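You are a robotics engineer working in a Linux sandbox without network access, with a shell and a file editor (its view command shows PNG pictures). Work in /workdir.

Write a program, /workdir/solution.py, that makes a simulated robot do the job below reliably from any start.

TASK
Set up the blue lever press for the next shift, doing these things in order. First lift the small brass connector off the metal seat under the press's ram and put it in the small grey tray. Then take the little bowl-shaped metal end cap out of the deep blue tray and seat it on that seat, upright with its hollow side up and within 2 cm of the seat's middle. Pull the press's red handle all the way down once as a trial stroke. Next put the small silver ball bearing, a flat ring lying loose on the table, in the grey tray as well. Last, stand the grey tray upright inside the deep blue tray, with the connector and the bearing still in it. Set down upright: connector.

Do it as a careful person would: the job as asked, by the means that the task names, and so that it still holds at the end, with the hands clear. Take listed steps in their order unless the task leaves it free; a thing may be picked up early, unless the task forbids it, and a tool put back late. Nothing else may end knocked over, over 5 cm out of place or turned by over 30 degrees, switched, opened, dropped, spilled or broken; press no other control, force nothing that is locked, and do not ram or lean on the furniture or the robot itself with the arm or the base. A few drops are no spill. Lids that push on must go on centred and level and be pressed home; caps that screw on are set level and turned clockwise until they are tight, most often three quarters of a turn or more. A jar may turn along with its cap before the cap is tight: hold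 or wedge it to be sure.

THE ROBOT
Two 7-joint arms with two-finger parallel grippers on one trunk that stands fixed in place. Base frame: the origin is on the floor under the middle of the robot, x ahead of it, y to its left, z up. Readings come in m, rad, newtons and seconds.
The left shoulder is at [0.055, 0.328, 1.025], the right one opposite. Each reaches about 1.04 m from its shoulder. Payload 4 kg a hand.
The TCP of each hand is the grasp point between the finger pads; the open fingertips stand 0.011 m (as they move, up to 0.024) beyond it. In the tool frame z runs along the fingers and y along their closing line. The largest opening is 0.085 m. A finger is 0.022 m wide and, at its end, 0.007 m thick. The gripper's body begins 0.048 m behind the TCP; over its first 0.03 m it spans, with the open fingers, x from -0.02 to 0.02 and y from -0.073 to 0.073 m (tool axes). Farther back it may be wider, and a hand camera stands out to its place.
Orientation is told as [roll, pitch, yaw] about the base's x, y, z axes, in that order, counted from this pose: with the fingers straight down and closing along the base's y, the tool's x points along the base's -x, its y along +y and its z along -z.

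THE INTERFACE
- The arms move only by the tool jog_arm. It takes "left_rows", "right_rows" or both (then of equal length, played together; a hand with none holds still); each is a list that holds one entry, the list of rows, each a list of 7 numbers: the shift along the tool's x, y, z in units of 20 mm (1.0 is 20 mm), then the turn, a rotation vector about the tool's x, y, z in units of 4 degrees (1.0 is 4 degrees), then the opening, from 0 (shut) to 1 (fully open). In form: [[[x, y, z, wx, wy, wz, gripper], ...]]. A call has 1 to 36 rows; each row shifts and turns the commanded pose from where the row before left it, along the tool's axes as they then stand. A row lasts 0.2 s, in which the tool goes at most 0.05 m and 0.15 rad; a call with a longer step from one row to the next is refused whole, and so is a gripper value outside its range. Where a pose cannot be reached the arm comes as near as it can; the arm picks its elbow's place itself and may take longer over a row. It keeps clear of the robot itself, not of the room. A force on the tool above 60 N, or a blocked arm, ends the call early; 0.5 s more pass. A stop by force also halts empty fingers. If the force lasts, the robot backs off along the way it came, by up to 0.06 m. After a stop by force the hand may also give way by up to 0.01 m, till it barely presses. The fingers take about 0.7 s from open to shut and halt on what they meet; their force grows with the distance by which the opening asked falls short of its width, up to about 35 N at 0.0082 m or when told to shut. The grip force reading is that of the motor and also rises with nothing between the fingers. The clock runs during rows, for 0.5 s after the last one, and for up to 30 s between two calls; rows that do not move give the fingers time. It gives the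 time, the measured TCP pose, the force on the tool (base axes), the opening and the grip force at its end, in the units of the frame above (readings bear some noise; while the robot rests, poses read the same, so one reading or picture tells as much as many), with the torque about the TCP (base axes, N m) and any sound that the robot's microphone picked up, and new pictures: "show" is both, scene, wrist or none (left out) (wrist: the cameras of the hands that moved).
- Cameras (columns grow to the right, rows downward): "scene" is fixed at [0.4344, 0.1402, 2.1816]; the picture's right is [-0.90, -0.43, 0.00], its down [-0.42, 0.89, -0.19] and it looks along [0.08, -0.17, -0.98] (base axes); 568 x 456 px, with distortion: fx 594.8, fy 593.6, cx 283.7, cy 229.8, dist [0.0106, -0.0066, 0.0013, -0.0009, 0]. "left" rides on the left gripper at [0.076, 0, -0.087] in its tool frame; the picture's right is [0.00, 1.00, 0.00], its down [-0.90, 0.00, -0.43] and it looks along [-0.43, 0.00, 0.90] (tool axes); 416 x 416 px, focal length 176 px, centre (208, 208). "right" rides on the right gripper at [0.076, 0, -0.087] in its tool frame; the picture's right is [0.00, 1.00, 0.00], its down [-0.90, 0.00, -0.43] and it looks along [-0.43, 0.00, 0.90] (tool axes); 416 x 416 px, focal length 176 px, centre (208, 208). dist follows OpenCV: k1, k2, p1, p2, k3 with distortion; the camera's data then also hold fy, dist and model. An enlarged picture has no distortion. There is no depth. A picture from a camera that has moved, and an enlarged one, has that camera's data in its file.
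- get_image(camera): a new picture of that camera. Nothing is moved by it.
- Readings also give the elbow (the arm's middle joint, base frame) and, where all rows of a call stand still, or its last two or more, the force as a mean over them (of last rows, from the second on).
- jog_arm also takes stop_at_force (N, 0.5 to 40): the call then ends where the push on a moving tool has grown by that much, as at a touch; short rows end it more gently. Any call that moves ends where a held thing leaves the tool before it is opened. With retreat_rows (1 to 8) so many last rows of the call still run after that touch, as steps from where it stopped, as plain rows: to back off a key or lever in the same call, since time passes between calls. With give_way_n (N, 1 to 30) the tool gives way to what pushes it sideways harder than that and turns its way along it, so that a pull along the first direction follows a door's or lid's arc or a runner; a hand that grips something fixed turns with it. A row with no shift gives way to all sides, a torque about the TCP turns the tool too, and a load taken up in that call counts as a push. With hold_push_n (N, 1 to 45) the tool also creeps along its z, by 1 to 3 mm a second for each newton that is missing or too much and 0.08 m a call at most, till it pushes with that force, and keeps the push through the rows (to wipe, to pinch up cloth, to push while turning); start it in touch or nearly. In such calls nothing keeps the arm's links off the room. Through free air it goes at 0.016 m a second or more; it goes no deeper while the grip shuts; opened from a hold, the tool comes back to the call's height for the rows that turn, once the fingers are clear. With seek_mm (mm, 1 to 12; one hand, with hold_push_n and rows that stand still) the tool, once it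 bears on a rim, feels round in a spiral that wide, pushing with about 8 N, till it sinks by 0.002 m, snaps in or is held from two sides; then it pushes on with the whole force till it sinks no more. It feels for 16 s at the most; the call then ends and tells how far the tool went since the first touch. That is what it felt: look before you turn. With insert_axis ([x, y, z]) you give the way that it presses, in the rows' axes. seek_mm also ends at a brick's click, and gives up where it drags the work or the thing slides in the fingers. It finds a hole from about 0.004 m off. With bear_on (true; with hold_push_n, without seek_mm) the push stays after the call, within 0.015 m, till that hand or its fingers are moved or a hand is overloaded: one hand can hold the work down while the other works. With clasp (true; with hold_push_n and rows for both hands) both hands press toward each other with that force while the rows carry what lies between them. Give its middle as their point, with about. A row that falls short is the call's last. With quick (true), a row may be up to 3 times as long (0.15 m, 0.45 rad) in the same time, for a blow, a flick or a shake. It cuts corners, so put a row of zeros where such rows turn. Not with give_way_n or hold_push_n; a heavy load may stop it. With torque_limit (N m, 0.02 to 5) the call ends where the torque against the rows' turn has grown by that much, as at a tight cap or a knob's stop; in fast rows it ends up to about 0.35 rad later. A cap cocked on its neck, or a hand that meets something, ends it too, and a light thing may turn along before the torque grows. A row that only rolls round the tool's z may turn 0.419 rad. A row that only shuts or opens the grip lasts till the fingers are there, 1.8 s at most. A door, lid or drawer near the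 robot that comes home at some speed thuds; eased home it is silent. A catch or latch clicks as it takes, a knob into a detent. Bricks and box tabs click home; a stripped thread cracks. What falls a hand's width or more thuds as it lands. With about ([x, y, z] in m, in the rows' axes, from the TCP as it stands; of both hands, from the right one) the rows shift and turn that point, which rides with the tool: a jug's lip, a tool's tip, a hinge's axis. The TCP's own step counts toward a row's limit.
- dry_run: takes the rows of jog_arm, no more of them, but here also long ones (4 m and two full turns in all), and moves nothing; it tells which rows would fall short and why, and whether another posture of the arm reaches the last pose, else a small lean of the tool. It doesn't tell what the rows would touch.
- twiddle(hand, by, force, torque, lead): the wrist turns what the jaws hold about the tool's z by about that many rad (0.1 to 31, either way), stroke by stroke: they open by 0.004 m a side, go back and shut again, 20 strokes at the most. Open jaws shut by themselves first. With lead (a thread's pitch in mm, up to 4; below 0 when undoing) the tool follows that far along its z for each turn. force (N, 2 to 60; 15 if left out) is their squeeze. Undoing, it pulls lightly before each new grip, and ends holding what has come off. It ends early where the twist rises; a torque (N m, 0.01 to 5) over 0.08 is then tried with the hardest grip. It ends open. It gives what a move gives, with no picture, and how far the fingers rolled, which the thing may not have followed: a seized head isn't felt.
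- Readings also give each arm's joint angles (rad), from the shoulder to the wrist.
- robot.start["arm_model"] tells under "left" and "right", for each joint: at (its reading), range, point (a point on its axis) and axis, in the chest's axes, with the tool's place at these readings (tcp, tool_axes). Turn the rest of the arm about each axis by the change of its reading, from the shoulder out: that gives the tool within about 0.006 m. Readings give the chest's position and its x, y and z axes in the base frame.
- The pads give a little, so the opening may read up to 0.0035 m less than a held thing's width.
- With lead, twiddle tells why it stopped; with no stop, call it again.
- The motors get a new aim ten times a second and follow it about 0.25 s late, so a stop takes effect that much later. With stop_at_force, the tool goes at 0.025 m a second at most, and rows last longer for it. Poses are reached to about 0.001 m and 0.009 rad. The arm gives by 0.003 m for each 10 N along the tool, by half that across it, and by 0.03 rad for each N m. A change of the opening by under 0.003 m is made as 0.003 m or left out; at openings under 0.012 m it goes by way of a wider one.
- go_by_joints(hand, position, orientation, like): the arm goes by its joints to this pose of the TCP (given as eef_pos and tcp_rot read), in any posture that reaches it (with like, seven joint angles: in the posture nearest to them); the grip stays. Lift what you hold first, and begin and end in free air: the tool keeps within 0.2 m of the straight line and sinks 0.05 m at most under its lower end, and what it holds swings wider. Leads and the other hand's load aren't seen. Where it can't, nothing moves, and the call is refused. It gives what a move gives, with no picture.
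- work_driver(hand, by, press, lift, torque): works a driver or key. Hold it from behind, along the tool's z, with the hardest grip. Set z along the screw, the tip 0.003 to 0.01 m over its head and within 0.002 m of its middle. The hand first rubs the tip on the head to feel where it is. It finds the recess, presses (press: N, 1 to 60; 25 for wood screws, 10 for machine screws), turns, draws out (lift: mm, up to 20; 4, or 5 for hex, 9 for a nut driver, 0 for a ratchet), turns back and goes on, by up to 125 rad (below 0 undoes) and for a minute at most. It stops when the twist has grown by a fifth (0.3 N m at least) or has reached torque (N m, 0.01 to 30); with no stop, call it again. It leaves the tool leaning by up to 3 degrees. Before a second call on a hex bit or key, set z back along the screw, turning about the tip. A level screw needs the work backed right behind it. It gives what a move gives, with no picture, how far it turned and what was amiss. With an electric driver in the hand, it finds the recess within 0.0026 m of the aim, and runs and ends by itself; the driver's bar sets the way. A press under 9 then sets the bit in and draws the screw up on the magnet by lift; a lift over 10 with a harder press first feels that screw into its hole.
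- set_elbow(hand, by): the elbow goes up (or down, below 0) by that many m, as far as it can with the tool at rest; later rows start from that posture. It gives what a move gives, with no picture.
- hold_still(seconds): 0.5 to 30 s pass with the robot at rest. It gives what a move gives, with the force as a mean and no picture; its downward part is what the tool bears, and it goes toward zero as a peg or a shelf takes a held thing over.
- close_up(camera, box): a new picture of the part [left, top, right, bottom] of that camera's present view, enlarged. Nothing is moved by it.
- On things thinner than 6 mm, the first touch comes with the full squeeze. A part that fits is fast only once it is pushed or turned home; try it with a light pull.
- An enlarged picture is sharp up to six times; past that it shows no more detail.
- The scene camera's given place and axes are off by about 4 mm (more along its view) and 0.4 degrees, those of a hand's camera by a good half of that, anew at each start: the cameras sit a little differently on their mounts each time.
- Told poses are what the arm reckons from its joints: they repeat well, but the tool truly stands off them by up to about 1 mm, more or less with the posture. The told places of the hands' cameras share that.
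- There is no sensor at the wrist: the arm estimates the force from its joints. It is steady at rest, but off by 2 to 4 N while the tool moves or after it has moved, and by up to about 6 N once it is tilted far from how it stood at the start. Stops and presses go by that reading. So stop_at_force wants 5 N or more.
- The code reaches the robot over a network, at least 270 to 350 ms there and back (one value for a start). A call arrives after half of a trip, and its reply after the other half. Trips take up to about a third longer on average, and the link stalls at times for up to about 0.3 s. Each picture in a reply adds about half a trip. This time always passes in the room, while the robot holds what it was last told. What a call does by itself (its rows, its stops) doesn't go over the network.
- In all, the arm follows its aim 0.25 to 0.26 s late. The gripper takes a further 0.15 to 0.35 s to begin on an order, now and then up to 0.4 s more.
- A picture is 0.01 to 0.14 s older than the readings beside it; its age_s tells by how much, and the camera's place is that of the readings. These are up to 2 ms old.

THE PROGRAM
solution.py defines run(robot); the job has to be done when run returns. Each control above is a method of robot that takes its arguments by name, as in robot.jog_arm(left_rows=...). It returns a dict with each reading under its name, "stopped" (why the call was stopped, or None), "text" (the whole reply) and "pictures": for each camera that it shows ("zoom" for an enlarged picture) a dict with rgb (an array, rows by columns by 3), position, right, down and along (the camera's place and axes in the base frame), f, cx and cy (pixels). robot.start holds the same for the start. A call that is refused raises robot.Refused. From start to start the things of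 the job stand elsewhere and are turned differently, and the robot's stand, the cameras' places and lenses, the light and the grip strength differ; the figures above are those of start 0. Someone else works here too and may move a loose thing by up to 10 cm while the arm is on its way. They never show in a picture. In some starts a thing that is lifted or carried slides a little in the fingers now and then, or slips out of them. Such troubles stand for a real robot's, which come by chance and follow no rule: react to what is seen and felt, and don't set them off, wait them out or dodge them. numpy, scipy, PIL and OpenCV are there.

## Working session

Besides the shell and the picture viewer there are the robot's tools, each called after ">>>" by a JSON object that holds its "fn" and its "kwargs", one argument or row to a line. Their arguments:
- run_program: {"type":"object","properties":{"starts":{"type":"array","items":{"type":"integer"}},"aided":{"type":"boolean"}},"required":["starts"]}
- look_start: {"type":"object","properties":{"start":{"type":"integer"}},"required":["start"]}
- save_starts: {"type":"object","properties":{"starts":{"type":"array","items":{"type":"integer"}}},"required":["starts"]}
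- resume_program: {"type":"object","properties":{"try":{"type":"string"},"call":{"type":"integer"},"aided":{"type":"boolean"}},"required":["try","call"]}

Start 0 reads:
t: 0.0
left_eef_pos: [0.3742, 0.3357, 1.1296]
left_tcp_rot: [0.002, -0.002, -0.003]
left_contact_force: [0.0, 0.0, 0.0]
left_ft_torque: [0.0, 0.0, 0.0]
left_opening: 0.0851
left_gripper_force: 0.1
left_joint angles: [-1.861, -0.255, -1.457, 1.566, -0.253, 1.602, -2.738]
left_elbow: [0.0821, 0.219, 1.43]
right_eef_pos: [0.3737, -0.3354, 1.1293]
right_tcp_rot: [0.0, -0.001, 0.0]
right_contact_force: [0.0, 0.0, 0.0]
right_ft_torque: [0.0, 0.0, 0.0]
right_opening: 0.0851
right_gripper_force: 0.1
right_joint angles: [-1.915, -0.384, -1.332, 1.569, -0.375, 1.662, -2.576]
right_elbow: [0.1059, -0.1731, 1.413]
chest position: [0.0001, 0.0001, 1.025]
chest axes: [[1.0, 0.0, 0.0], [0.0, 1.0, 0.0], [0.0, 0.0, 1.0]]
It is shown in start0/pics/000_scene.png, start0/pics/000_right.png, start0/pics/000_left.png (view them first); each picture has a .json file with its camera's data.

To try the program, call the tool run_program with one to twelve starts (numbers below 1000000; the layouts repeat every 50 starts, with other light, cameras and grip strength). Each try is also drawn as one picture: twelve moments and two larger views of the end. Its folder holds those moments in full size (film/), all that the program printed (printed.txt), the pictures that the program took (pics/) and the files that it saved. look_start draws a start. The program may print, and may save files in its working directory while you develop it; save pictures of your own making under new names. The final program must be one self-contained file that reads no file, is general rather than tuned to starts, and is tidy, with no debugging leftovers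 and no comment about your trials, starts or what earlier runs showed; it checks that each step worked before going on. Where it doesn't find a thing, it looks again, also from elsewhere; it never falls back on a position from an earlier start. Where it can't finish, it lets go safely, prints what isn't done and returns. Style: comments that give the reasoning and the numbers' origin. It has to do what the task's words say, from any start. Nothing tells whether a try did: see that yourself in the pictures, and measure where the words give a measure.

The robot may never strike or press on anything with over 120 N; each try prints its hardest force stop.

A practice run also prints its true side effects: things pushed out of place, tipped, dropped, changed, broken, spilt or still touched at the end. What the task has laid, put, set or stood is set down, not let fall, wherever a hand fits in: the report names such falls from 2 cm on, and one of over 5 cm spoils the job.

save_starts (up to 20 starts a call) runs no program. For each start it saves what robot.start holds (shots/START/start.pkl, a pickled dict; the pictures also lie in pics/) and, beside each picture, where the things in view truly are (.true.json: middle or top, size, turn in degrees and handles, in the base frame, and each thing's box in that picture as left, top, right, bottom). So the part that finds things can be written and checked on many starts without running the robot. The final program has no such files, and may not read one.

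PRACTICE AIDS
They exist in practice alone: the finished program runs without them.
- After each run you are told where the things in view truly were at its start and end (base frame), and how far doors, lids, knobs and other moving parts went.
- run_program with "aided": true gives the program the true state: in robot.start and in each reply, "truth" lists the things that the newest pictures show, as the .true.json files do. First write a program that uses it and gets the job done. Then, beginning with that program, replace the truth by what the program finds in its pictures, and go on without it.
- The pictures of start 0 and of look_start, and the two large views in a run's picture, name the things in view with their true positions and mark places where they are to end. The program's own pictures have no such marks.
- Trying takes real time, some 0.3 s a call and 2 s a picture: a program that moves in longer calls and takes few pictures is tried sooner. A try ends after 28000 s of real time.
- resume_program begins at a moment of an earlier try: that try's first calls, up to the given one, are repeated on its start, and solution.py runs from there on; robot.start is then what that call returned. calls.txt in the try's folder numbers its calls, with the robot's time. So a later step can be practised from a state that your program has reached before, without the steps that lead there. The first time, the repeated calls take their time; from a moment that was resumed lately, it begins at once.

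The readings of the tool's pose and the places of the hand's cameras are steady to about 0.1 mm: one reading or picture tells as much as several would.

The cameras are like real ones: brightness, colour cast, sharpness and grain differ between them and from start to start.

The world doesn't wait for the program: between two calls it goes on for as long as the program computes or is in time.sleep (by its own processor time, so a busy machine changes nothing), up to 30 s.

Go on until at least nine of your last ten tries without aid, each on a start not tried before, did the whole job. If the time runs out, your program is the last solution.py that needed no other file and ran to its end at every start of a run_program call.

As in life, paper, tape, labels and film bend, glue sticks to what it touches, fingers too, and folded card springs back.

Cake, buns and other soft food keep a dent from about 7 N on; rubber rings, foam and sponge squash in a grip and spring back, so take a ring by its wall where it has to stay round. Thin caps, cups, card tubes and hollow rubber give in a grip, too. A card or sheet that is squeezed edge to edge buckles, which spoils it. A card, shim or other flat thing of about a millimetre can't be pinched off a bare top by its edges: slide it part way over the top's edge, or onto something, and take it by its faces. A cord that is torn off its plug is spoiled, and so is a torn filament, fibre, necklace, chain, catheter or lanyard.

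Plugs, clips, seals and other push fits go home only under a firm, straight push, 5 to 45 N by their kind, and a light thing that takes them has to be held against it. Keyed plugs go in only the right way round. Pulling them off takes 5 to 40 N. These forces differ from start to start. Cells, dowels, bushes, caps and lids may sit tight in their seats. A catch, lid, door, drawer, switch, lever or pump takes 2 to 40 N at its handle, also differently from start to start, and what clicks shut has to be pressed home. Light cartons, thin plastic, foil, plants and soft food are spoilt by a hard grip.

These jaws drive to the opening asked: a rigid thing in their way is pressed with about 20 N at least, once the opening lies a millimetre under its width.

```bash
cd /workdir; ls -laR . | head -50; cat start0/pics/*.json; nproc; python3 -V; pip list 2>/dev/null
```

```text
.:
total 16
drwxr-xr-x  4 agent agent 4096 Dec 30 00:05 .
drwxr-xr-x 22 root  root  4096 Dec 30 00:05 ..
drwxr-xr-x  2 agent agent 4096 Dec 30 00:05 pics
drwxr-xr-x  3 agent agent 4096 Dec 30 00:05 start0

./pics:
total 8
drwxr-xr-x 2 agent agent 4096 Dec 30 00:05 .
drwxr-xr-x 4 agent agent 4096 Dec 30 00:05 ..

./start0:
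total 12
drwxr-xr-x 3 agent agent 4096 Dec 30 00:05 .
drwxr-xr-x 4 agent agent 4096 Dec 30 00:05 ..
drwxr-xr-x 2 agent agent 4096 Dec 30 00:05 pics

./start0/pics:
total 904
drwxr-xr-x 2 agent agent   4096 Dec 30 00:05 .
drwxr-xr-x 3 agent agent   4096 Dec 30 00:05 ..
-rw-r--r-- 1 agent agent    195 Jan  1  1970 000_left.json
-rw-r--r-- 1 agent agent 264165 Jan  1  1970 000_left.png
-rw-r--r-- 1 agent agent    196 Jan  1  1970 000_right.json
-rw-r--r-- 1 agent agent 242205 Jan  1  1970 000_right.png
-rw-r--r-- 1 agent agent    276 Jan  1  1970 000_scene.json
-rw-r--r-- 1 agent agent 390050 Jan  1  1970 000_scene.png
{"position": [0.2982, 0.3352, 1.2162], "right": [0.0028, 1.0, 0.0004], "down": [0.9025, -0.0027, 0.4307], "along": [0.4307, -0.0008, -0.9025], "f": 176.4, "cx": 208.0, "cy": 208.0, "age_s": 0.05}{"position": [0.2983, -0.3347, 1.216], "right": [-0.0015, 1.0, -0.0005], "down": [0.9024, 0.0015, 0.4309], "along": [0.4309, 0.0002, -0.9024], "f": 176.4, "cx": 208.0, "cy": 208.0, "age_s": 0.027}{"position": [0.4344, 0.1402, 2.1816], "right": [-0.9037, -0.4281, 0.0], "down": [-0.4203, 0.8873, -0.19], "along": [0.0813, -0.1717, -0.9818], "f": 594.8, "cx": 283.7, "cy": 229.8, "fy": 593.6, "dist": [0.0106, -0.0066, 0.0013, -0.0009, 0], "model": "radial", "age_s": 0.048}2
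Python 3.13.15
```

View /workdir/start0/pics/000_scene.png

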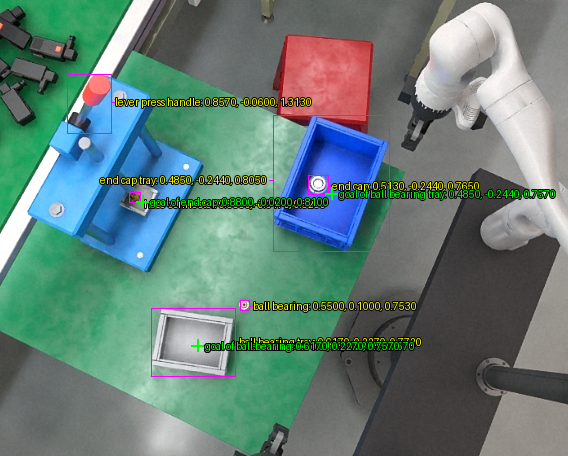

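View /workdir/start0/pics/000_right.png

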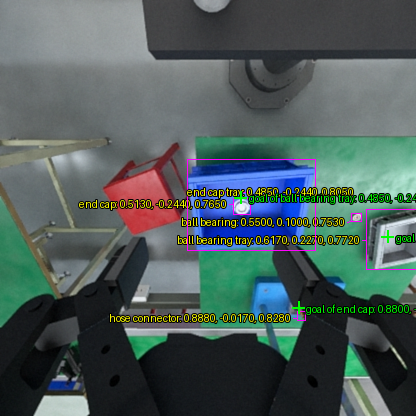

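View /workdir/start0/pics/000_left.png

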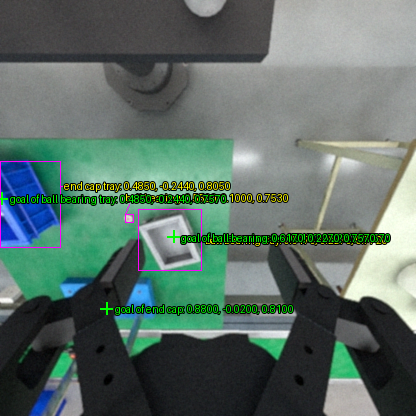

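>>> {"fn": "save_starts", "kwargs": {
  "starts": [0,1,2,3,4,5,6,7,8,9,10,11,12,13,14,15,16,17,18,19]
}}

```text
shots/0: start.pkl, pics/000_scene.true.json, pics/000_right.true.json, pics/000_left.true.json
shots/1: start.pkl, pics/000_scene.true.json, pics/000_right.true.json, pics/000_left.true.json
shots/2: start.pkl, pics/000_scene.true.json, pics/000_right.true.json, pics/000_left.true.json
shots/3: start.pkl, pics/000_scene.true.json, pics/000_right.true.json, pics/000_left.true.json
shots/4: start.pkl, pics/000_scene.true.json, pics/000_right.true.json, pics/000_left.true.json
shots/5: start.pkl, pics/000_scene.true.json, pics/000_right.true.json, pics/000_left.true.json
shots/6: start.pkl, pics/000_scene.true.json, pics/000_right.true.json, pics/000_left.true.json
shots/7: start.pkl, pics/000_scene.true.json, pics/000_right.true.json, pics/000_left.true.json
shots/8: start.pkl, pics/000_scene.true.json, pics/000_right.true.json, pics/000_left.true.json
shots/9: start.pkl, pics/000_scene.true.json, pics/000_right.true.json, pics/000_left.true.json
shots/10: start.pkl, pics/000_scene.true.json, pics/000_right.true.json, pics/000_left.true.json
shots/11: start.pkl, pics/000_scene.true.json, pics/000_right.true.json, pics/000_left.true.json
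shots/12: start.pkl, pics/000_scene.true.json, pics/000_right.true.json, pics/000_left.true.json
shots/13: start.pkl, pics/000_scene.true.json, pics/000_right.true.json, pics/000_left.true.json
shots/14: start.pkl, pics/000_scene.true.json, pics/000_right.true.json, pics/000_left.true.json
shots/15: start.pkl, pics/000_scene.true.json, pics/000_right.true.json, pics/000_left.true.json
shots/16: start.pkl, pics/000_scene.true.json, pics/000_right.true.json, pics/000_left.true.json
shots/17: start.pkl, pics/000_scene.true.json, pics/000_right.true.json, pics/000_left.true.json
shots/18: start.pkl, pics/000_scene.true.json, pics/000_right.true.json, pics/000_left.true.json
shots/19: start.pkl, pics/000_scene.true.json, pics/000_right.true.json, pics/000_left.true.json
```

```bash
cd /workdir; ls -R shots/0; cat shots/0/pics/000_scene.true.json; echo; python3 -c "
import pickle
d=pickle.load(open('shots/0/start.pkl','rb'))
for k,v in d.items():
    if k=='pictures':
        for c,p in v.items(): print(c,{a:(b if a!='rgb' else b.shape) for a,b in p.items()})
    else: print(k,':',v)
"; python3 -c "import cv2,scipy,numpy,PIL;print(cv2.__version__,scipy.__version__,numpy.__version__,PIL.__version__)"; python3 -c "import matplotlib"; free -g
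```

```text
shots/0:
pics
start.pkl

shots/0/pics:
000_left.json
000_left.png
000_left.true.json
000_right.json
000_right.png
000_right.true.json
000_scene.json
000_scene.png
000_scene.true.json
{"time_s": 0.0, "things": [{"name": "hose connector", "centre": [0.888, -0.017, 0.828], "size": [0.021, 0.024, 0.036], "yaw": 18.0, "tilt": 0, "foot_top_z": [0.81, 0.846], "box": [129, 192, 140, 202]}, {"name": "ball bearing tray inside", "top": [0.617, 0.227, 0.757], "size": [0.13, 0.09], "yaw": 17.0}, {"name": "end cap", "centre": [0.513, -0.244, 0.765], "size": [0.046, 0.046, 0.016], "yaw": 92.0, "tilt": 0, "foot_top_z": [0.757, 0.773], "box": [308, 175, 328, 194]}, {"name": "lever press nest", "top": [0.88, -0.02, 0.81], "size": [0.052, 0.052], "yaw": -90.0}, {"name": "lever press handle", "centre": [0.857, -0.06, 1.313], "handles": [[0.81, -0.06, 1.41]], "moves": "turns", "axis": [0.0, -1.0, 0.0], "pivot": [0.93, -0.06, 1.16], "now": -0.0, "shut_open": [0.0, 80.0], "box": [67, 74, 111, 133]}, {"name": "ball bearing", "centre": [0.55, 0.1, 0.753], "size": [0.021, 0.021, 0.007], "yaw": 9.0, "tilt": 0, "foot_top_z": [0.75, 0.757], "box": [240, 300, 249, 310]}, {"name": "ball bearing tray", "centre": [0.617, 0.227, 0.772], "size": [0.17, 0.13, 0.045], "yaw": 17.0, "tilt": 0, "foot_top_z": [0.75, 0.795], "box": [151, 308, 235, 376]}, {"name": "end cap tray inside", "top": [0.485, -0.244, 0.757], "size": [0.22, 0.15], "yaw": 94.0}, {"name": "end cap tray", "centre": [0.485, -0.244, 0.805], "size": [0.26, 0.19, 0.11], "yaw": 94.0, "tilt": 0, "foot_top_z": [0.75, 0.86], "box": [273, 115, 389, 251]}]}
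stopped : None
text : t: 0.0
left_eef_pos: [0.3742, 0.3357, 1.1296]
left_tcp_rot: [0.002, -0.002, -0.003]
left_contact_force: [0.0, 0.0, 0.0]
left_ft_torque: [0.0, 0.0, 0.0]
left_opening: 0.0851
left_gripper_force: 0.1
left_joint angles: [-1.861, -0.255, -1.457, 1.566, -0.253, 1.602, -2.738]
left_elbow: [0.0821, 0.219, 1.43]
right_eef_pos: [0.3737, -0.3354, 1.1293]
right_tcp_rot: [0.0, -0.001, 0.0]
right_contact_force: [0.0, 0.0, 0.0]
right_ft_torque: [0.0, 0.0, 0.0]
right_opening: 0.0851
right_gripper_force: 0.1
right_joint angles: [-1.915, -0.384, -1.332, 1.569, -0.375, 1.662, -2.576]
right_elbow: [0.1059, -0.1731, 1.413]
chest position: [0.0001, 0.0001, 1.025]
chest axes: [[1.0, 0.0, 0.0], [0.0, 1.0, 0.0], [0.0, 0.0, 1.0]]
t : 0.0
left_eef_pos : [0.3742, 0.3357, 1.1296]
left_tcp_rot : [0.002, -0.002, -0.003]
left_contact_force : [0.0, 0.0, 0.0]
left_ft_torque : [0.0, 0.0, 0.0]
left_opening : 0.0851
left_gripper_force : 0.1
left_joint angles : [-1.861, -0.255, -1.457, 1.566, -0.253, 1.602, -2.738]
left_elbow : [0.0821, 0.219, 1.43]
right_eef_pos : [0.3737, -0.3354, 1.1293]
right_tcp_rot : [0.0, -0.001, 0.0]
right_contact_force : [0.0, 0.0, 0.0]
right_ft_torque : [0.0, 0.0, 0.0]
right_opening : 0.0851
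right_gripper_force : 0.1
right_joint angles : [-1.915, -0.384, -1.332, 1.569, -0.375, 1.662, -2.576]
right_elbow : [0.1059, -0.1731, 1.413]
chest position : [0.0001, 0.0001, 1.025]
chest axes : [[1.0, 0.0, 0.0], [0.0, 1.0, 0.0], [0.0, 0.0, 1.0]]
scene {'position': array([0.4344, 0.1402, 2.1816]), 'right': array([-0.9037, -0.4281,  0.    ]), 'down': array([-0.4203,  0.8873, -0.19  ]), 'along': array([ 0.0813, -0.1717, -0.9818]), 'f': 594.8, 'cx': 283.7, 'cy': 229.8, 'fy': 593.6, 'dist': array([ 0.0106, -0.0066,  0.0013, -0.0009,  0.    ]), 'model': 'radial', 'age_s': 0.048, 'rgb': (456, 568, 3)}
right {'position': array([ 0.2983, -0.3347,  1.216 ]), 'right': array([-1.5e-03,  1.0e+00, -5.0e-04]), 'down': array([0.9024, 0.0015, 0.4309]), 'along': array([ 4.309e-01,  2.000e-04, -9.024e-01]), 'f': 176.4, 'cx': 208.0, 'cy': 208.0, 'age_s': 0.027, 'rgb': (416, 416, 3)}
left {'position': array([0.2982, 0.3352, 1.2162]), 'right': array([2.8e-03, 1.0e+00, 4.0e-04]), 'down': array([ 0.9025, -0.0027,  0.4307]), 'along': array([ 4.307e-01, -8.000e-04, -9.025e-01]), 'f': 176.4, 'cx': 208.0, 'cy': 208.0, 'age_s': 0.05, 'rgb': (416, 416, 3)}
arm_model : {'left': {'at': [-1.86122, -0.25517, -1.45665, 1.56626, -0.25325, 1.60256, -2.73807], 'range': [[-3.05433, 3.05433], [-2.19911, 2.19911], [-3.05433, 3.05433], [0.03491, 2.53073], [-3.05433, 3.05433], [-2.04204, 2.04204], [-3.05433, 3.05433]], 'point': [[0.06, 0.33, -0.1284], [0.0549, 0.3285, 0.0], [0.064, 0.2757, 0.2036], [0.0816, 0.2192, 0.4055], [0.276, 0.2946, 0.4108], [0.3736, 0.3356, 0.4143], [0.3738, 0.3356, 0.2469]], 'axis': [[0.0, 0.0, -1.0], [-0.9581, -0.2864, 0.0], [0.0723, -0.2419, 0.9676], [-0.3844, 0.8885, 0.2508], [0.9207, 0.389, 0.0331], [-0.3892, 0.9212, 0.0004], [0.0011, 0.0009, -1.0]], 'slides': [False, False, False,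 False, False, False, False], 'tcp': [0.374, 0.3357, 0.1048], 'tool_axes': [[-1.0, 0.0038, -0.0011], [0.0038, 1.0, 0.0009], [0.0011, 0.0009, -1.0]]}, 'right': {'at': [-1.91515, -0.38415, -1.33169, 1.56818, -0.3749, 1.66086, -2.57558], 'range': [[-3.05433, 3.05433], [-2.19911, 2.19911], [-3.05433, 3.05433], [0.03491, 2.53073], [-3.05433, 3.05433], [-2.04204, 2.04204], [-3.05433, 3.05433]], 'point': [[0.06, -0.33, -0.1284], [0.0549, -0.3282, 0.0], [0.0756, -0.2518, 0.1951], [0.1055, -0.1727, 0.3878], [0.2841, -0.2791, 0.4045], [0.3733, -0.3355, 0.4141], [0.3736, -0.3354, 0.2467]], 'axis': [[0.0, 0.0, 1.0], [0.9413, -0.3376, 0.0], [-0.1265, -0.3527, -0.9271], [0.527, 0.7679, -0.364], [-0.8407, 0.5338, -0.0911], [0.536, 0.8442, 0.0007], [-0.0015, 0.0001, 1.0]], 'slides': [False, False, False, False, False, False, False], 'tcp': [0.3738, -0.3354, 0.1046], 'tool_axes': [[-1.0, -0.0004, -0.0015], [-0.0004, 1.0, -0.0001], [0.0015, -0.0001, -1.0]]}}
4.12.0 1.16.1 2.3.5 12.3.0
               total        used        free      shared  buff/cache   available
Mem:               3           0           3           0           0           3
Swap:              0           0           0Traceback (most recent call last):
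  File "<string>", line 1, in <module>
    import matplotlib
ModuleNotFoundError: No module named 'matplotlib'
```

>>> {"fn": "save_starts", "kwargs": {
  "starts": [20,21,22,23,24,25,26,27,28,29]
}}

```text
shots/20: start.pkl, pics/000_scene.true.json, pics/000_right.true.json, pics/000_left.true.json
shots/21: start.pkl, pics/000_scene.true.json, pics/000_right.true.json, pics/000_left.true.json
shots/22: start.pkl, pics/000_scene.true.json, pics/000_right.true.json, pics/000_left.true.json
shots/23: start.pkl, pics/000_scene.true.json, pics/000_right.true.json, pics/000_left.true.json
shots/24: start.pkl, pics/000_scene.true.json, pics/000_right.true.json, pics/000_left.true.json
shots/25: start.pkl, pics/000_scene.true.json, pics/000_right.true.json, pics/000_left.true.json
shots/26: start.pkl, pics/000_scene.true.json, pics/000_right.true.json, pics/000_left.true.json
shots/27: start.pkl, pics/000_scene.true.json, pics/000_right.true.json, pics/000_left.true.json
shots/28: start.pkl, pics/000_scene.true.json, pics/000_right.true.json, pics/000_left.true.json
shots/29: start.pkl, pics/000_scene.true.json, pics/000_right.true.json, pics/000_left.true.json
```

```bash
cd /workdir; cat > tab.py <<'E'
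import json,pickle,glob,numpy as np
for s in range(30):
    try: d=pickle.load(open(f'shots/{s}/start.pkl','rb'))
    except: continue
    T={}
    for c in ['scene','left','right']:
        for t in json.load(open(f'shots/{s}/pics/000_{c}.true.json'))['things']: T.setdefault(t['name'],t)
    print('---',s,d['scene']['position'],d['scene']['along'],d['scene']['f'],d['scene']['rgb'].shape,d['left_eef_pos'],d['right_eef_pos'],d['chest position'], d['left']['f'])
    for n in sorted(T):
        t=T[n]
        if 'inside' in n: continue
        print('   ',n,{k:v for k,v in t.items() if k not in('name','box','tilt','moves','now')})
E
python3 tab.py | head -100
python3 -c "
from PIL import Image
W=Image.new('RGB',(568*3,456*3))
for i in range(9):
    W.paste(Image.open(f'shots/{i}/pics/000_scene.png'),(568*(i%3),456*(i//3)))
W.save('m.png')"
```

```text
Traceback (most recent call last):
  File "/workdir/tab.py", line 8, in <module>
    print('---',s,d['scene']['position'],d['scene']['along'],d['scene']['f'],d['scene']['rgb'].shape,d['left_eef_pos'],d['right_eef_pos'],d['chest position'], d['left']['f'])
                  ~^^^^^^^^^
KeyError: 'scene'
```

View /workdir/m.png

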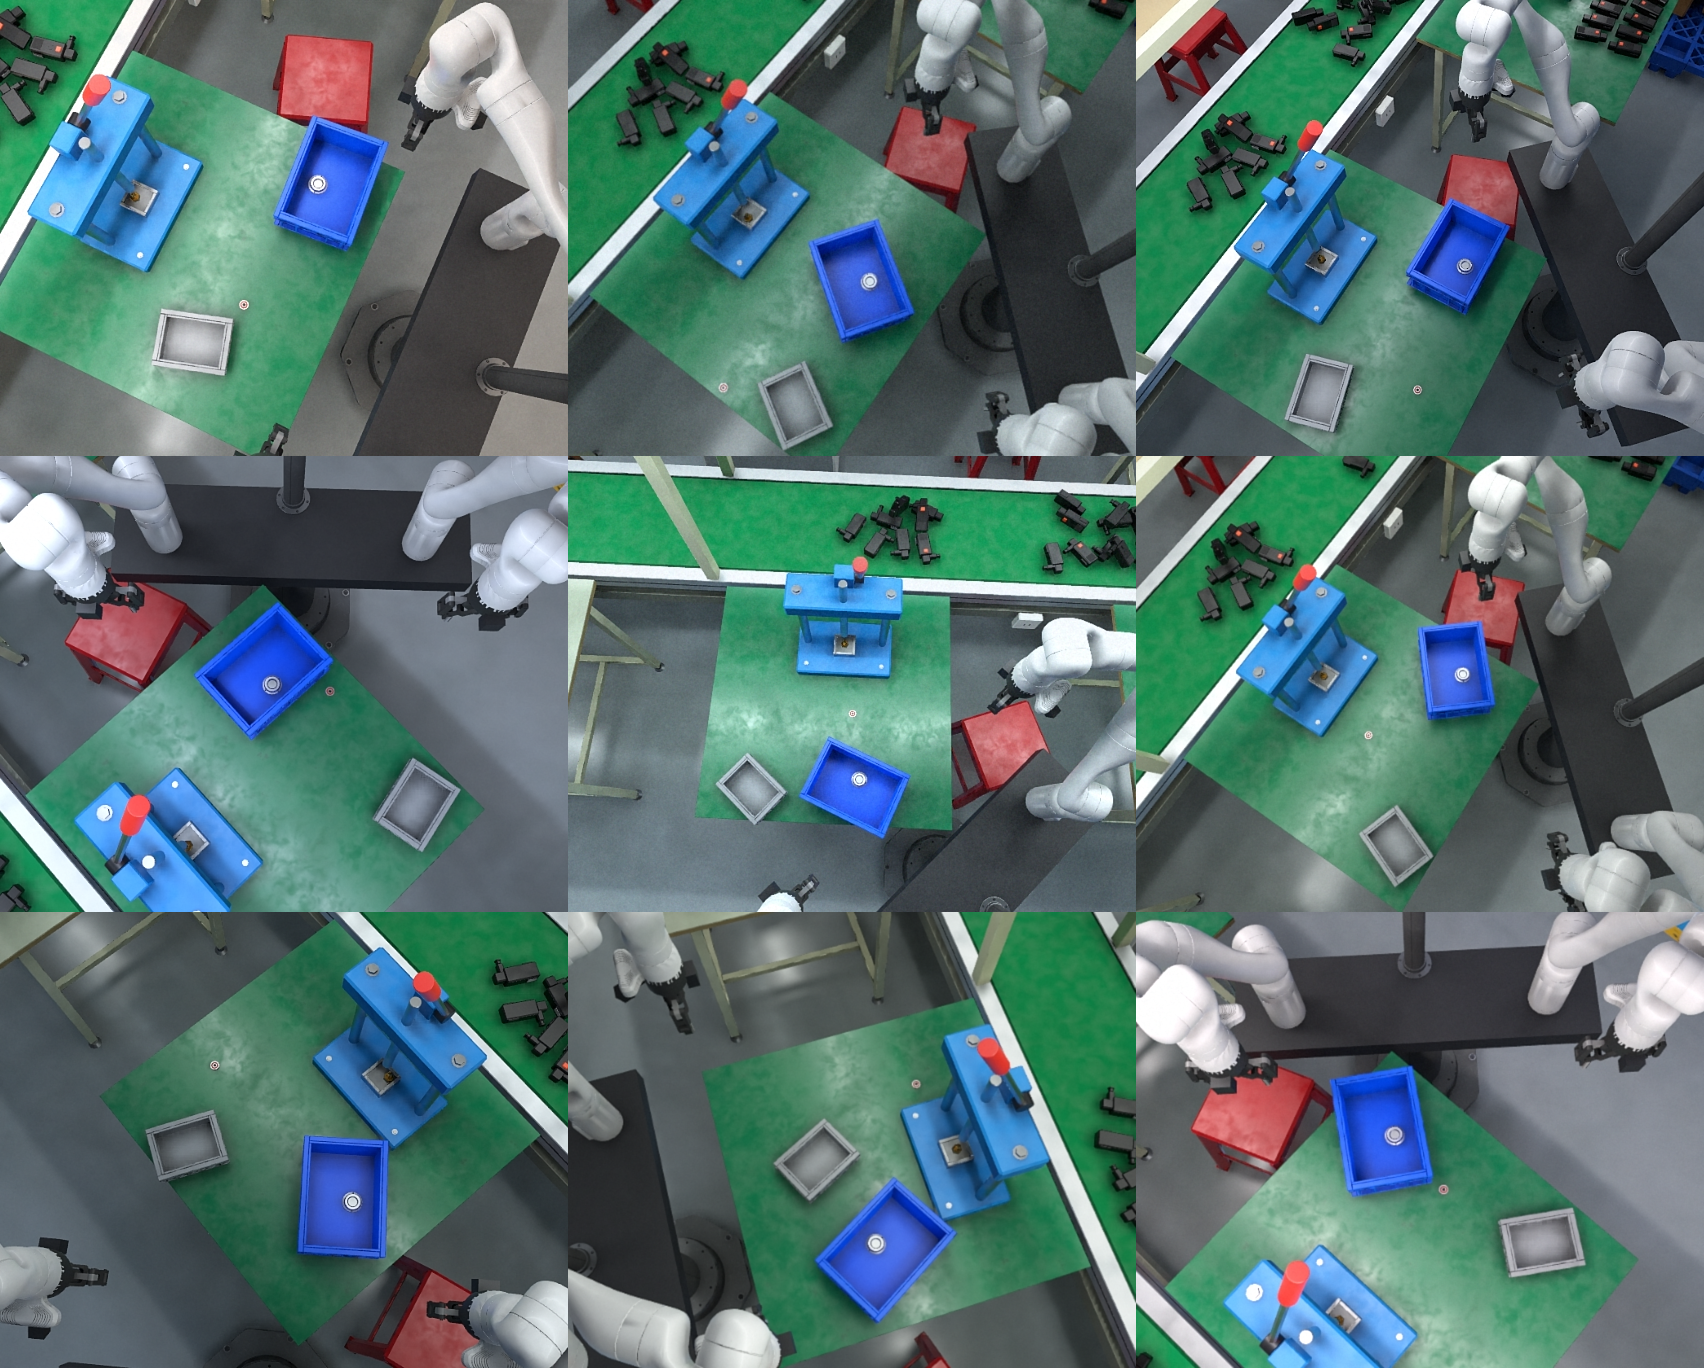

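```bash
cd /workdir; cat > tab.py <<'E'
import json,pickle,glob,numpy as np
np.set_printoptions(precision=3,suppress=True,linewidth=200)
for s in range(50):
    try: d=pickle.load(open(f'shots/{s}/start.pkl','rb'))
    except: continue
    T={}
    for c in ['scene','left','right']:
        for t in json.load(open(f'shots/{s}/pics/000_{c}.true.json'))['things']: T.setdefault(t['name'],t)
    P=d['pictures']
    def f(n):
        t=T.get(n)
        if not t: return 'NONE'
        p=t.get('centre',t.get('top'))
        return '%.3f %.3f %.3f y%4d'%(*p,t.get('yaw',0))
    print(s,'nest',f('lever press nest'),'|con',f('hose connector'),'|blue',f('end cap tray'),'|cap',f('end cap'),'|grey',f('ball bearing tray'),'|brg',f('ball bearing'))
print()
for s in range(50):
    try: d=pickle.load(open(f'shots/{s}/start.pkl','rb'))
    except: continue
    T={}
    for c in ['scene','left','right']:
        for t in json.load(open(f'shots/{s}/pics/000_{c}.true.json'))['things']: T.setdefault(t['name'],t)
    P=d['pictures'];h=T.get('lever press handle',{})
    print(s,P['scene']['position'],P['scene']['f'],P['scene']['rgb'].shape,P['left']['f'],d['left_eef_pos'],d['chest position'][2],h.get('handles'),h.get('pivot'),h.get('shut_open'),len(T),[T[n]['size'] for n in ['hose connector','end cap','ball bearing','ball bearing tray','end cap tray'] if n in T] if s<6 else '')
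E
python3 tab.py
```

```text
0 nest 0.880 -0.020 0.810 y -90 |con 0.888 -0.017 0.828 y  18 |blue 0.485 -0.244 0.805 y  94 |cap 0.513 -0.244 0.765 y  92 |grey 0.617 0.227 0.772 y  17 |brg 0.550 0.100 0.753 y   9
1 nest 0.820 -0.283 0.810 y-135 |con 0.823 -0.267 0.828 y-113 |blue NONE |cap 0.528 -0.056 0.765 y -82 |grey 0.763 0.223 0.772 y -74 |brg 0.938 0.153 0.753 y  64
2 nest 0.820 -0.212 0.810 y-135 |con 0.820 -0.212 0.828 y -45 |blue 0.446 -0.127 0.805 y-134 |cap 0.427 -0.106 0.765 y-137 |grey 0.894 0.135 0.772 y-119 |brg 0.650 0.192 0.753 y -20
3 nest 0.820 -0.212 0.810 y-135 |con 0.827 -0.213 0.828 y-178 |blue 0.424 -0.057 0.805 y 134 |cap 0.446 -0.038 0.765 y 132 |grey 0.721 0.305 0.772 y -32 |brg 0.457 0.103 0.753 y -54
4 nest 0.820 -0.212 0.810 y-135 |con 0.820 -0.212 0.828 y -45 |blue 0.470 0.062 0.805 y  22 |cap 0.479 0.035 0.765 y  20 |grey 0.674 0.291 0.772 y   4 |brg 0.646 -0.088 0.753 y 130
5 nest 0.820 -0.283 0.810 y-135 |con 0.820 -0.283 0.828 y -45 |blue 0.438 -0.221 0.805 y -96 |cap 0.410 -0.217 0.765 y -98 |grey 0.705 0.227 0.772 y 115 |brg 0.727 -0.093 0.753 y-123
6 nest 0.891 -0.212 0.810 y-135 |con 0.889 -0.228 0.828 y -41 |blue 0.591 -0.140 0.805 y   2 |cap 0.590 -0.168 0.765 y  -1 |grey 0.686 0.233 0.772 y -67 |brg 0.902 0.197 0.753 y -63
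7 nest 0.880 -0.020 0.810 y -90 |con 0.880 -0.020 0.828 y   0 |blue 0.641 -0.197 0.805 y-150 |cap 0.629 -0.171 0.765 y-153 |grey 0.553 0.064 0.772 y-153 |brg 0.859 0.195 0.753 y -80
8 nest 0.820 -0.212 0.810 y-135 |con 0.820 -0.212 0.828 y -45 |blue 0.406 -0.102 0.805 y-173 |cap 0.404 -0.073 0.765 y-176 |grey 0.678 0.247 0.772 y  96 |brg 0.541 0.035 0.753 y  58
9 nest 0.856 -0.247 0.810 y-135 |con 0.856 -0.228 0.828 y-168 |blue NONE |cap 0.584 -0.080 0.765 y  20 |grey 0.950 0.075 0.772 y  80 |brg 0.738 0.151 0.753 y -39
10 nest 0.820 -0.212 0.810 y-135 |con 0.832 -0.205 0.828 y 163 |blue 0.330 -0.061 0.805 y-137 |cap 0.311 -0.039 0.765 y-139 |grey 0.804 0.090 0.772 y 151 |brg 0.653 -0.062 0.753 y 104
11 nest 0.820 -0.212 0.810 y-135 |con 0.820 -0.212 0.828 y -45 |blue NONE |cap 0.696 -0.091 0.765 y  38 |grey 0.703 0.356 0.772 y  43 |brg 0.907 0.132 0.753 y  11
12 nest 0.820 -0.212 0.810 y-135 |con 0.820 -0.212 0.828 y -45 |blue 0.462 -0.054 0.805 y  47 |cap 0.481 -0.075 0.765 y  45 |grey 0.617 0.217 0.772 y 166 |brg 0.784 0.070 0.753 y  92
13 nest 0.820 -0.283 0.810 y-135 |con 0.820 -0.283 0.828 y -45 |blue 0.506 -0.268 0.805 y  68 |cap 0.531 -0.280 0.765 y  65 |grey 0.561 0.094 0.772 y-130 |brg 0.644 -0.145 0.753 y  68
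14 nest 0.820 -0.212 0.810 y-135 |con 0.833 -0.208 0.828 y 160 |blue NONE |cap 0.512 0.013 0.765 y 120 |grey 0.870 0.197 0.772 y  33 |brg 0.527 0.209 0.753 y-103
15 nest 0.780 0.430 0.810 y -90 |con 0.793 0.416 0.828 y-111 |blue 0.442 0.199 0.805 y  29 |cap 0.454 0.173 0.765 y  26 |grey 0.473 0.652 0.772 y -17 |brg 0.286 0.417 0.753 y -72
16 nest 0.820 -0.212 0.810 y-135 |con 0.820 -0.212 0.828 y -45 |blue 0.340 -0.076 0.805 y -78 |cap 0.312 -0.080 0.765 y -80 |grey 0.724 0.091 0.772 y 100 |brg 0.620 -0.132 0.753 y -24
17 nest 0.820 -0.212 0.810 y-135 |con 0.820 -0.212 0.828 y -45 |blue NONE |cap 0.417 -0.006 0.765 y-109 |grey 0.839 0.264 0.772 y -36 |brg 0.762 -0.122 0.753 y  44
18 nest 0.730 0.430 0.810 y -90 |con 0.730 0.430 0.828 y   0 |blue 0.307 0.277 0.805 y  31 |cap 0.320 0.252 0.765 y  28 |grey 0.696 0.747 0.772 y -58 |brg 0.543 0.643 0.753 y -42
19 nest 0.820 -0.212 0.810 y-135 |con 0.820 -0.212 0.828 y -45 |blue NONE |cap 0.510 -0.049 0.765 y  23 |grey 0.764 0.210 0.772 y 178 |brg 0.615 0.328 0.753 y -56
20 nest 0.856 -0.247 0.810 y-135 |con 0.856 -0.247 0.828 y -45 |blue 0.558 -0.238 0.805 y 160 |cap 0.569 -0.212 0.765 y 158 |grey 0.769 0.115 0.772 y -55 |brg 0.467 0.045 0.753 y -29
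21 nest 0.820 -0.212 0.810 y-135 |con 0.820 -0.212 0.828 y -45 |blue NONE |cap 0.445 0.028 0.765 y-168 |grey 0.710 0.281 0.772 y-129 |brg 0.628 -0.192 0.753 y  42
22 nest 0.820 -0.212 0.810 y-135 |con 0.820 -0.212 0.828 y -45 |blue 0.453 -0.093 0.805 y  49 |cap 0.473 -0.113 0.765 y  46 |grey 0.683 0.052 0.772 y -32 |brg 0.810 -0.003 0.753 y-175
23 nest 0.820 -0.212 0.810 y-135 |con 0.827 -0.200 0.828 y  40 |blue NONE |cap 0.474 -0.044 0.765 y  -8 |grey 0.919 0.084 0.772 y-113 |brg 0.750 -0.115 0.753 y-131
24 nest 0.820 -0.212 0.810 y-135 |con 0.810 -0.219 0.828 y 139 |blue 0.542 -0.158 0.805 y-115 |cap 0.517 -0.144 0.765 y-117 |grey 0.763 0.238 0.772 y  60 |brg 0.689 0.036 0.753 y  -3
25 nest 0.820 -0.212 0.810 y-135 |con 0.820 -0.212 0.828 y -45 |blue NONE |cap 0.508 -0.061 0.765 y  52 |grey 0.830 0.225 0.772 y -14 |brg 0.586 -0.166 0.753 y -59
26 nest 0.820 -0.283 0.810 y-135 |con 0.820 -0.283 0.828 y -45 |blue 0.354 -0.100 0.805 y  28 |cap 0.366 -0.126 0.765 y  25 |grey 0.716 0.103 0.772 y  60 |brg 0.620 -0.039 0.753 y-169
27 nest 0.820 -0.283 0.810 y-135 |con 0.820 -0.283 0.828 y -45 |blue 0.482 -0.158 0.805 y  78 |cap 0.510 -0.166 0.765 y  75 |grey 0.741 0.180 0.772 y-173 |brg 0.783 -0.001 0.753 y-126
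28 nest 0.820 -0.283 0.810 y-135 |con 0.820 -0.283 0.828 y -45 |blue 0.392 -0.155 0.805 y -78 |cap 0.364 -0.159 0.765 y -81 |grey 0.809 0.174 0.772 y  69 |brg 0.736 -0.037 0.753 y-101
29 nest 0.891 -0.212 0.810 y-135 |con 0.881 -0.216 0.828 y 146 |blue 0.511 -0.124 0.805 y -18 |cap 0.500 -0.151 0.765 y -21 |grey 0.891 0.215 0.772 y  78 |brg 0.815 0.083 0.753 y  43

0 [0.434 0.14  2.182] 594.8 (456, 568, 3) 176.4 [0.3742, 0.3357, 1.1296] 1.025 [[0.81, -0.06, 1.41]] [0.93, -0.06, 1.16] [0.0, 80.0] 9 [[0.021, 0.024, 0.036], [0.046, 0.046, 0.016], [0.021, 0.021, 0.007], [0.17, 0.13, 0.045], [0.26, 0.19, 0.11]]
1 [0.629 0.238 2.185] 540.9 (456, 568, 3) 176.4 [0.3739, 0.3354, 1.1292] 1.0247 [[0.742, -0.262, 1.41]] [0.827, -0.346, 1.16] [0.0, 80.0] 8 [[0.021, 0.024, 0.036], [0.046, 0.046, 0.016], [0.021, 0.021, 0.007], [0.17, 0.13, 0.045]]
2 [0.698 0.386 2.188] 524.1 (456, 568, 3) 176.4 [0.3738, 0.3356, 1.1292] 1.0248 [[0.742, -0.191, 1.41]] [0.827, -0.276, 1.16] [0.0, 80.0] 9 [[0.021, 0.024, 0.036], [0.046, 0.046, 0.016], [0.021, 0.021, 0.007], [0.17, 0.13, 0.045], [0.26, 0.19, 0.11]]
3 [ 0.712 -0.002  2.18 ] 592.5 (456, 568, 3) 176.4 [0.3737, 0.3354, 1.1291] 1.0249 [[0.742, -0.191, 1.41]] [0.827, -0.276, 1.16] [0.0, 80.0] 9 [[0.021, 0.024, 0.036], [0.046, 0.046, 0.016], [0.021, 0.021, 0.007], [0.17, 0.13, 0.045], [0.26, 0.19, 0.11]]
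4 [0.41  0.136 2.189] 459.4 (456, 568, 3) 176.4 [0.374, 0.336, 1.1293] 1.0248 [[0.742, -0.191, 1.41]] [0.827, -0.276, 1.16] [0.0, 80.0] 9 [[0.021, 0.024, 0.036], [0.046, 0.046, 0.016], [0.021, 0.021, 0.007], [0.17, 0.13, 0.045], [0.26, 0.19, 0.11]]
5 [0.634 0.202 2.19 ] 484.7 (456, 568, 3) 176.4 [0.3734, 0.335, 1.129] 1.025 [[0.742, -0.262, 1.41]] [0.827, -0.346, 1.16] [0.0, 80.0] 9 [[0.021, 0.024, 0.036], [0.046, 0.046, 0.016], [0.021, 0.021, 0.007], [0.17, 0.13, 0.045], [0.26, 0.19, 0.11]]
6 [ 0.401 -0.032  2.191] 604.7 (456, 568, 3) 176.4 [0.3741, 0.3363, 1.1291] 1.0247 [[0.813, -0.191, 1.41]] [0.898, -0.276, 1.16] [0.0, 80.0] 9 
7 [ 0.505 -0.353  2.129] 573.5 (456, 568, 3) 176.4 [0.3732, 0.3353, 1.1297] 1.0248 [[0.81, -0.06, 1.41]] [0.93, -0.06, 1.16] [0.0, 80.0] 9 
8 [ 0.752 -0.036  2.185] 611.5 (456, 568, 3) 176.4 [0.3738, 0.3354, 1.1292] 1.0248 [[0.742, -0.191, 1.41]] [0.827, -0.276, 1.16] [0.0, 80.0] 9 
9 [ 0.242 -0.035  2.203] 583.6 (456, 568, 3) 176.4 [0.3734, 0.3352, 1.1286] 1.0249 [[0.778, -0.226, 1.41]] [0.863, -0.311, 1.16] [0.0, 80.0] 8 
10 [0.699 0.023 2.179] 492.0 (456, 568, 3) 176.4 [0.3738, 0.3359, 1.1291] 1.0248 [[0.742, -0.191, 1.41]] [0.827, -0.276, 1.16] [0.0, 80.0] 9 
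11 [ 0.195 -0.047  2.158] 611.5 (456, 568, 3) 176.4 [0.374, 0.3354, 1.1295] 1.0246 [[0.742, -0.191, 1.41]] [0.827, -0.276, 1.16] [0.0, 80.0] 8 
12 [ 0.343 -0.14   2.159] 533.9 (456, 568, 3) 176.4 [0.3737, 0.3353, 1.129] 1.0247 [[0.742, -0.191, 1.41]] [0.827, -0.276, 1.16] [0.0, 80.0] 9 
13 [0.677 0.215 2.141] 568.6 (456, 568, 3) 176.4 [0.3737, 0.3354, 1.1291] 1.025 [[0.742, -0.262, 1.41]] [0.827, -0.346, 1.16] [0.0, 80.0] 9 
14 [0.633 0.287 2.189] 567.8 (456, 568, 3) 176.4 [0.373, 0.3352, 1.1291] 1.0248 [[0.742, -0.191, 1.41]] [0.827, -0.276, 1.16] [0.0, 80.0] 8 
15 [ 0.421 -0.122  2.241] 586.3 (456, 568, 3) 176.4 [0.374, 0.3354, 1.1299] 1.0248 [[0.71, 0.39, 1.41]] [0.83, 0.39, 1.16] [0.0, 80.0] 10 
16 [0.704 0.099 2.194] 596.4 (456, 568, 3) 176.4 [0.3736, 0.3354, 1.1291] 1.0249 [[0.742, -0.191, 1.41]] [0.827, -0.276, 1.16] [0.0, 80.0] 9 
17 [0.71  0.294 2.2  ] 462.7 (456, 568, 3) 176.4 [0.3737, 0.3358, 1.129] 1.0247 [[0.742, -0.191, 1.41]] [0.827, -0.276, 1.16] [0.0, 80.0] 8 
18 [ 0.394 -0.212  2.344] 611.5 (456, 568, 3) 176.4 [0.3736, 0.3353, 1.1295] 1.0247 [[0.66, 0.39, 1.41]] [0.78, 0.39, 1.16] [0.0, 80.0] 10 
19 [0.398 0.381 2.131] 417.5 (456, 568, 3) 176.4 [0.3737, 0.3359, 1.1293] 1.0248 [[0.742, -0.191, 1.41]] [0.827, -0.276, 1.16] [0.0, 80.0] 8 
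20 [ 0.382 -0.387  2.121] 578.0 (456, 568, 3) 176.4 [0.3739, 0.3354, 1.1287] 1.0248 [[0.778, -0.226, 1.41]] [0.863, -0.311, 1.16] [0.0, 80.0] 9 
21 [0.736 0.001 2.2  ] 611.5 (456, 568, 3) 176.4 [0.3737, 0.3353, 1.1292] 1.0249 [[0.742, -0.191, 1.41]] [0.827, -0.276, 1.16] [0.0, 80.0] 8 
22 [0.646 0.25  2.139] 611.5 (456, 568, 3) 176.4 [0.3733, 0.3356, 1.1288] 1.0249 [[0.742, -0.191, 1.41]] [0.827, -0.276, 1.16] [0.0, 80.0] 9 
23 [0.915 0.277 2.162] 446.3 (456, 568, 3) 176.4 [0.3737, 0.3359, 1.1289] 1.0246 [[0.742, -0.191, 1.41]] [0.827, -0.276, 1.16] [0.0, 80.0] 8 
24 [ 0.32  -0.131  2.147] 591.6 (456, 568, 3) 176.4 [0.3739, 0.3352, 1.1292] 1.0249 [[0.742, -0.191, 1.41]] [0.827, -0.276, 1.16] [0.0, 80.0] 9 
25 [0.595 0.317 2.197] 532.0 (456, 568, 3) 176.4 [0.3744, 0.3356, 1.1288] 1.0247 [[0.742, -0.191, 1.41]] [0.827, -0.276, 1.16] [0.0, 80.0] 8 
26 [0.609 0.26  2.16 ] 526.9 (456, 568, 3) 176.4 [0.3741, 0.3352, 1.1293] 1.0248 [[0.742, -0.262, 1.41]] [0.827, -0.346, 1.16] [0.0, 80.0] 9 
27 [ 0.335 -0.079  2.171] 462.4 (456, 568, 3) 176.4 [0.374, 0.3355, 1.1294] 1.025 [[0.742, -0.262, 1.41]] [0.827, -0.346, 1.16] [0.0, 80.0] 9 
28 [0.53  0.238 2.209] 512.6 (456, 568, 3) 176.4 [0.3739, 0.3355, 1.1293] 1.025 [[0.742, -0.262, 1.41]] [0.827, -0.346, 1.16] [0.0, 80.0] 9 
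29 [ 0.341 -0.046  2.19 ] 498.6 (456, 568, 3) 176.4 [0.3737, 0.3358, 1.1293] 1.0249 [[0.813, -0.191, 1.41]] [0.898, -0.276, 1.16] [0.0, 80.0] 9 
```

```bash
cd /workdir; python3 -c "
from PIL import Image
W=Image.new('RGB',(568*3,456*3))
for k,i in enumerate([9,11,14,15,17,18,19,20,23]):
    W.paste(Image.open(f'shots/{i}/pics/000_scene.png'),(568*(k%3),456*(k//3)))
W.save('m.png')"; cat shots/15/pics/000_scene.true.json; echo; cat shots/9/pics/000_scene.true.json
```

```text
{"time_s": 0.0, "things": [{"name": "hose connector", "centre": [0.793, 0.416, 0.828], "size": [0.021, 0.024, 0.036], "yaw": -111.0, "tilt": 0, "foot_top_z": [0.81, 0.846], "box": [371, 222, 381, 233]}, {"name": "ball bearing tray inside", "top": [0.473, 0.652, 0.757], "size": [0.13, 0.09], "yaw": -17.0}, {"name": "end cap", "centre": [0.454, 0.173, 0.765], "size": [0.046, 0.046, 0.016], "yaw": 26.0, "tilt": 0, "foot_top_z": [0.757, 0.773], "box": [262, 341, 280, 360]}, {"name": "lever press nest", "top": [0.78, 0.43, 0.81], "size": [0.052, 0.052], "yaw": -90.0}, {"name": "lever press handle", "centre": [0.757, 0.39, 1.313], "handles": [[0.71, 0.39, 1.41]], "moves": "turns", "axis": [0.0, -1.0, 0.0], "pivot": [0.83, 0.39, 1.16], "now": -0.0, "shut_open": [0.0, 80.0], "box": [368, 96, 430, 180]}, {"name": "ball bearing", "centre": [0.286, 0.417, 0.753], "size": [0.021, 0.021, 0.007], "yaw": -72.0, "tilt": 0, "foot_top_z": [0.75, 0.757], "box": [186, 271, 194, 280]}, {"name": "ball bearing tray", "centre": [0.473, 0.652, 0.772], "size": [0.17, 0.13, 0.045], "yaw": -17.0, "tilt": 0, "foot_top_z": [0.75, 0.795], "box": [212, 157, 273, 208]}, {"name": "end cap tray inside", "top": [0.442, 0.199, 0.757], "size": [0.22, 0.15], "yaw": 29.0}, {"name": "end cap tray", "centre": [0.442, 0.199, 0.805], "size":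 [0.26, 0.19, 0.11], "yaw": 29.0, "tilt": 0, "foot_top_z": [0.75, 0.86], "box": [195, 270, 329, 405]}, {"name": "lever press ram", "centre": [0.78, 0.43, 1.054], "moves": "slides", "axis": [0.0, 0.0, -1.0], "now": -0.0, "shut_open": [0.0, 0.08], "box": [370, 144, 401, 215]}]}
{"time_s": 0.0, "things": [{"name": "hose connector", "centre": [0.856, -0.228, 0.828], "size": [0.021, 0.024, 0.036], "yaw": -168.0, "tilt": 0, "foot_top_z": [0.81, 0.846], "box": [330, 188, 339, 200]}, {"name": "ball bearing tray inside", "top": [0.95, 0.075, 0.757], "size": [0.13, 0.09], "yaw": 80.0}, {"name": "end cap", "centre": [0.584, -0.08, 0.765], "size": [0.046, 0.046, 0.016], "yaw": 20.0, "tilt": 0, "foot_top_z": [0.757, 0.773], "box": [280, 298, 299, 317]}, {"name": "lever press nest", "top": [0.856, -0.247, 0.81], "size": [0.052, 0.052], "yaw": -135.0}, {"name": "lever press handle", "centre": [0.811, -0.259, 1.313], "handles": [[0.778, -0.226, 1.41]], "moves": "turns", "axis": [-0.71, -0.71, 0.0], "pivot": [0.863, -0.311, 1.16], "now": -0.0, "shut_open": [0.0, 80.0], "box": [355, 70, 395, 128]}, {"name": "ball bearing", "centre": [0.738, 0.151, 0.753], "size": [0.021, 0.021, 0.007], "yaw": -39.0, "tilt": 0, "foot_top_z": [0.75, 0.757], "box": [191, 256, 200, 265]}, {"name": "ball bearing tray", "centre": [0.95, 0.075, 0.772], "size": [0.17, 0.13, 0.045], "yaw": 80.0, "tilt": 0, "foot_top_z": [0.75, 0.795], "box": [183, 155, 251, 207]}, {"name": "end cap tray inside", "top": [0.575, -0.053, 0.757], "size": [0.22, 0.15], "yaw": 22.0}]}
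```

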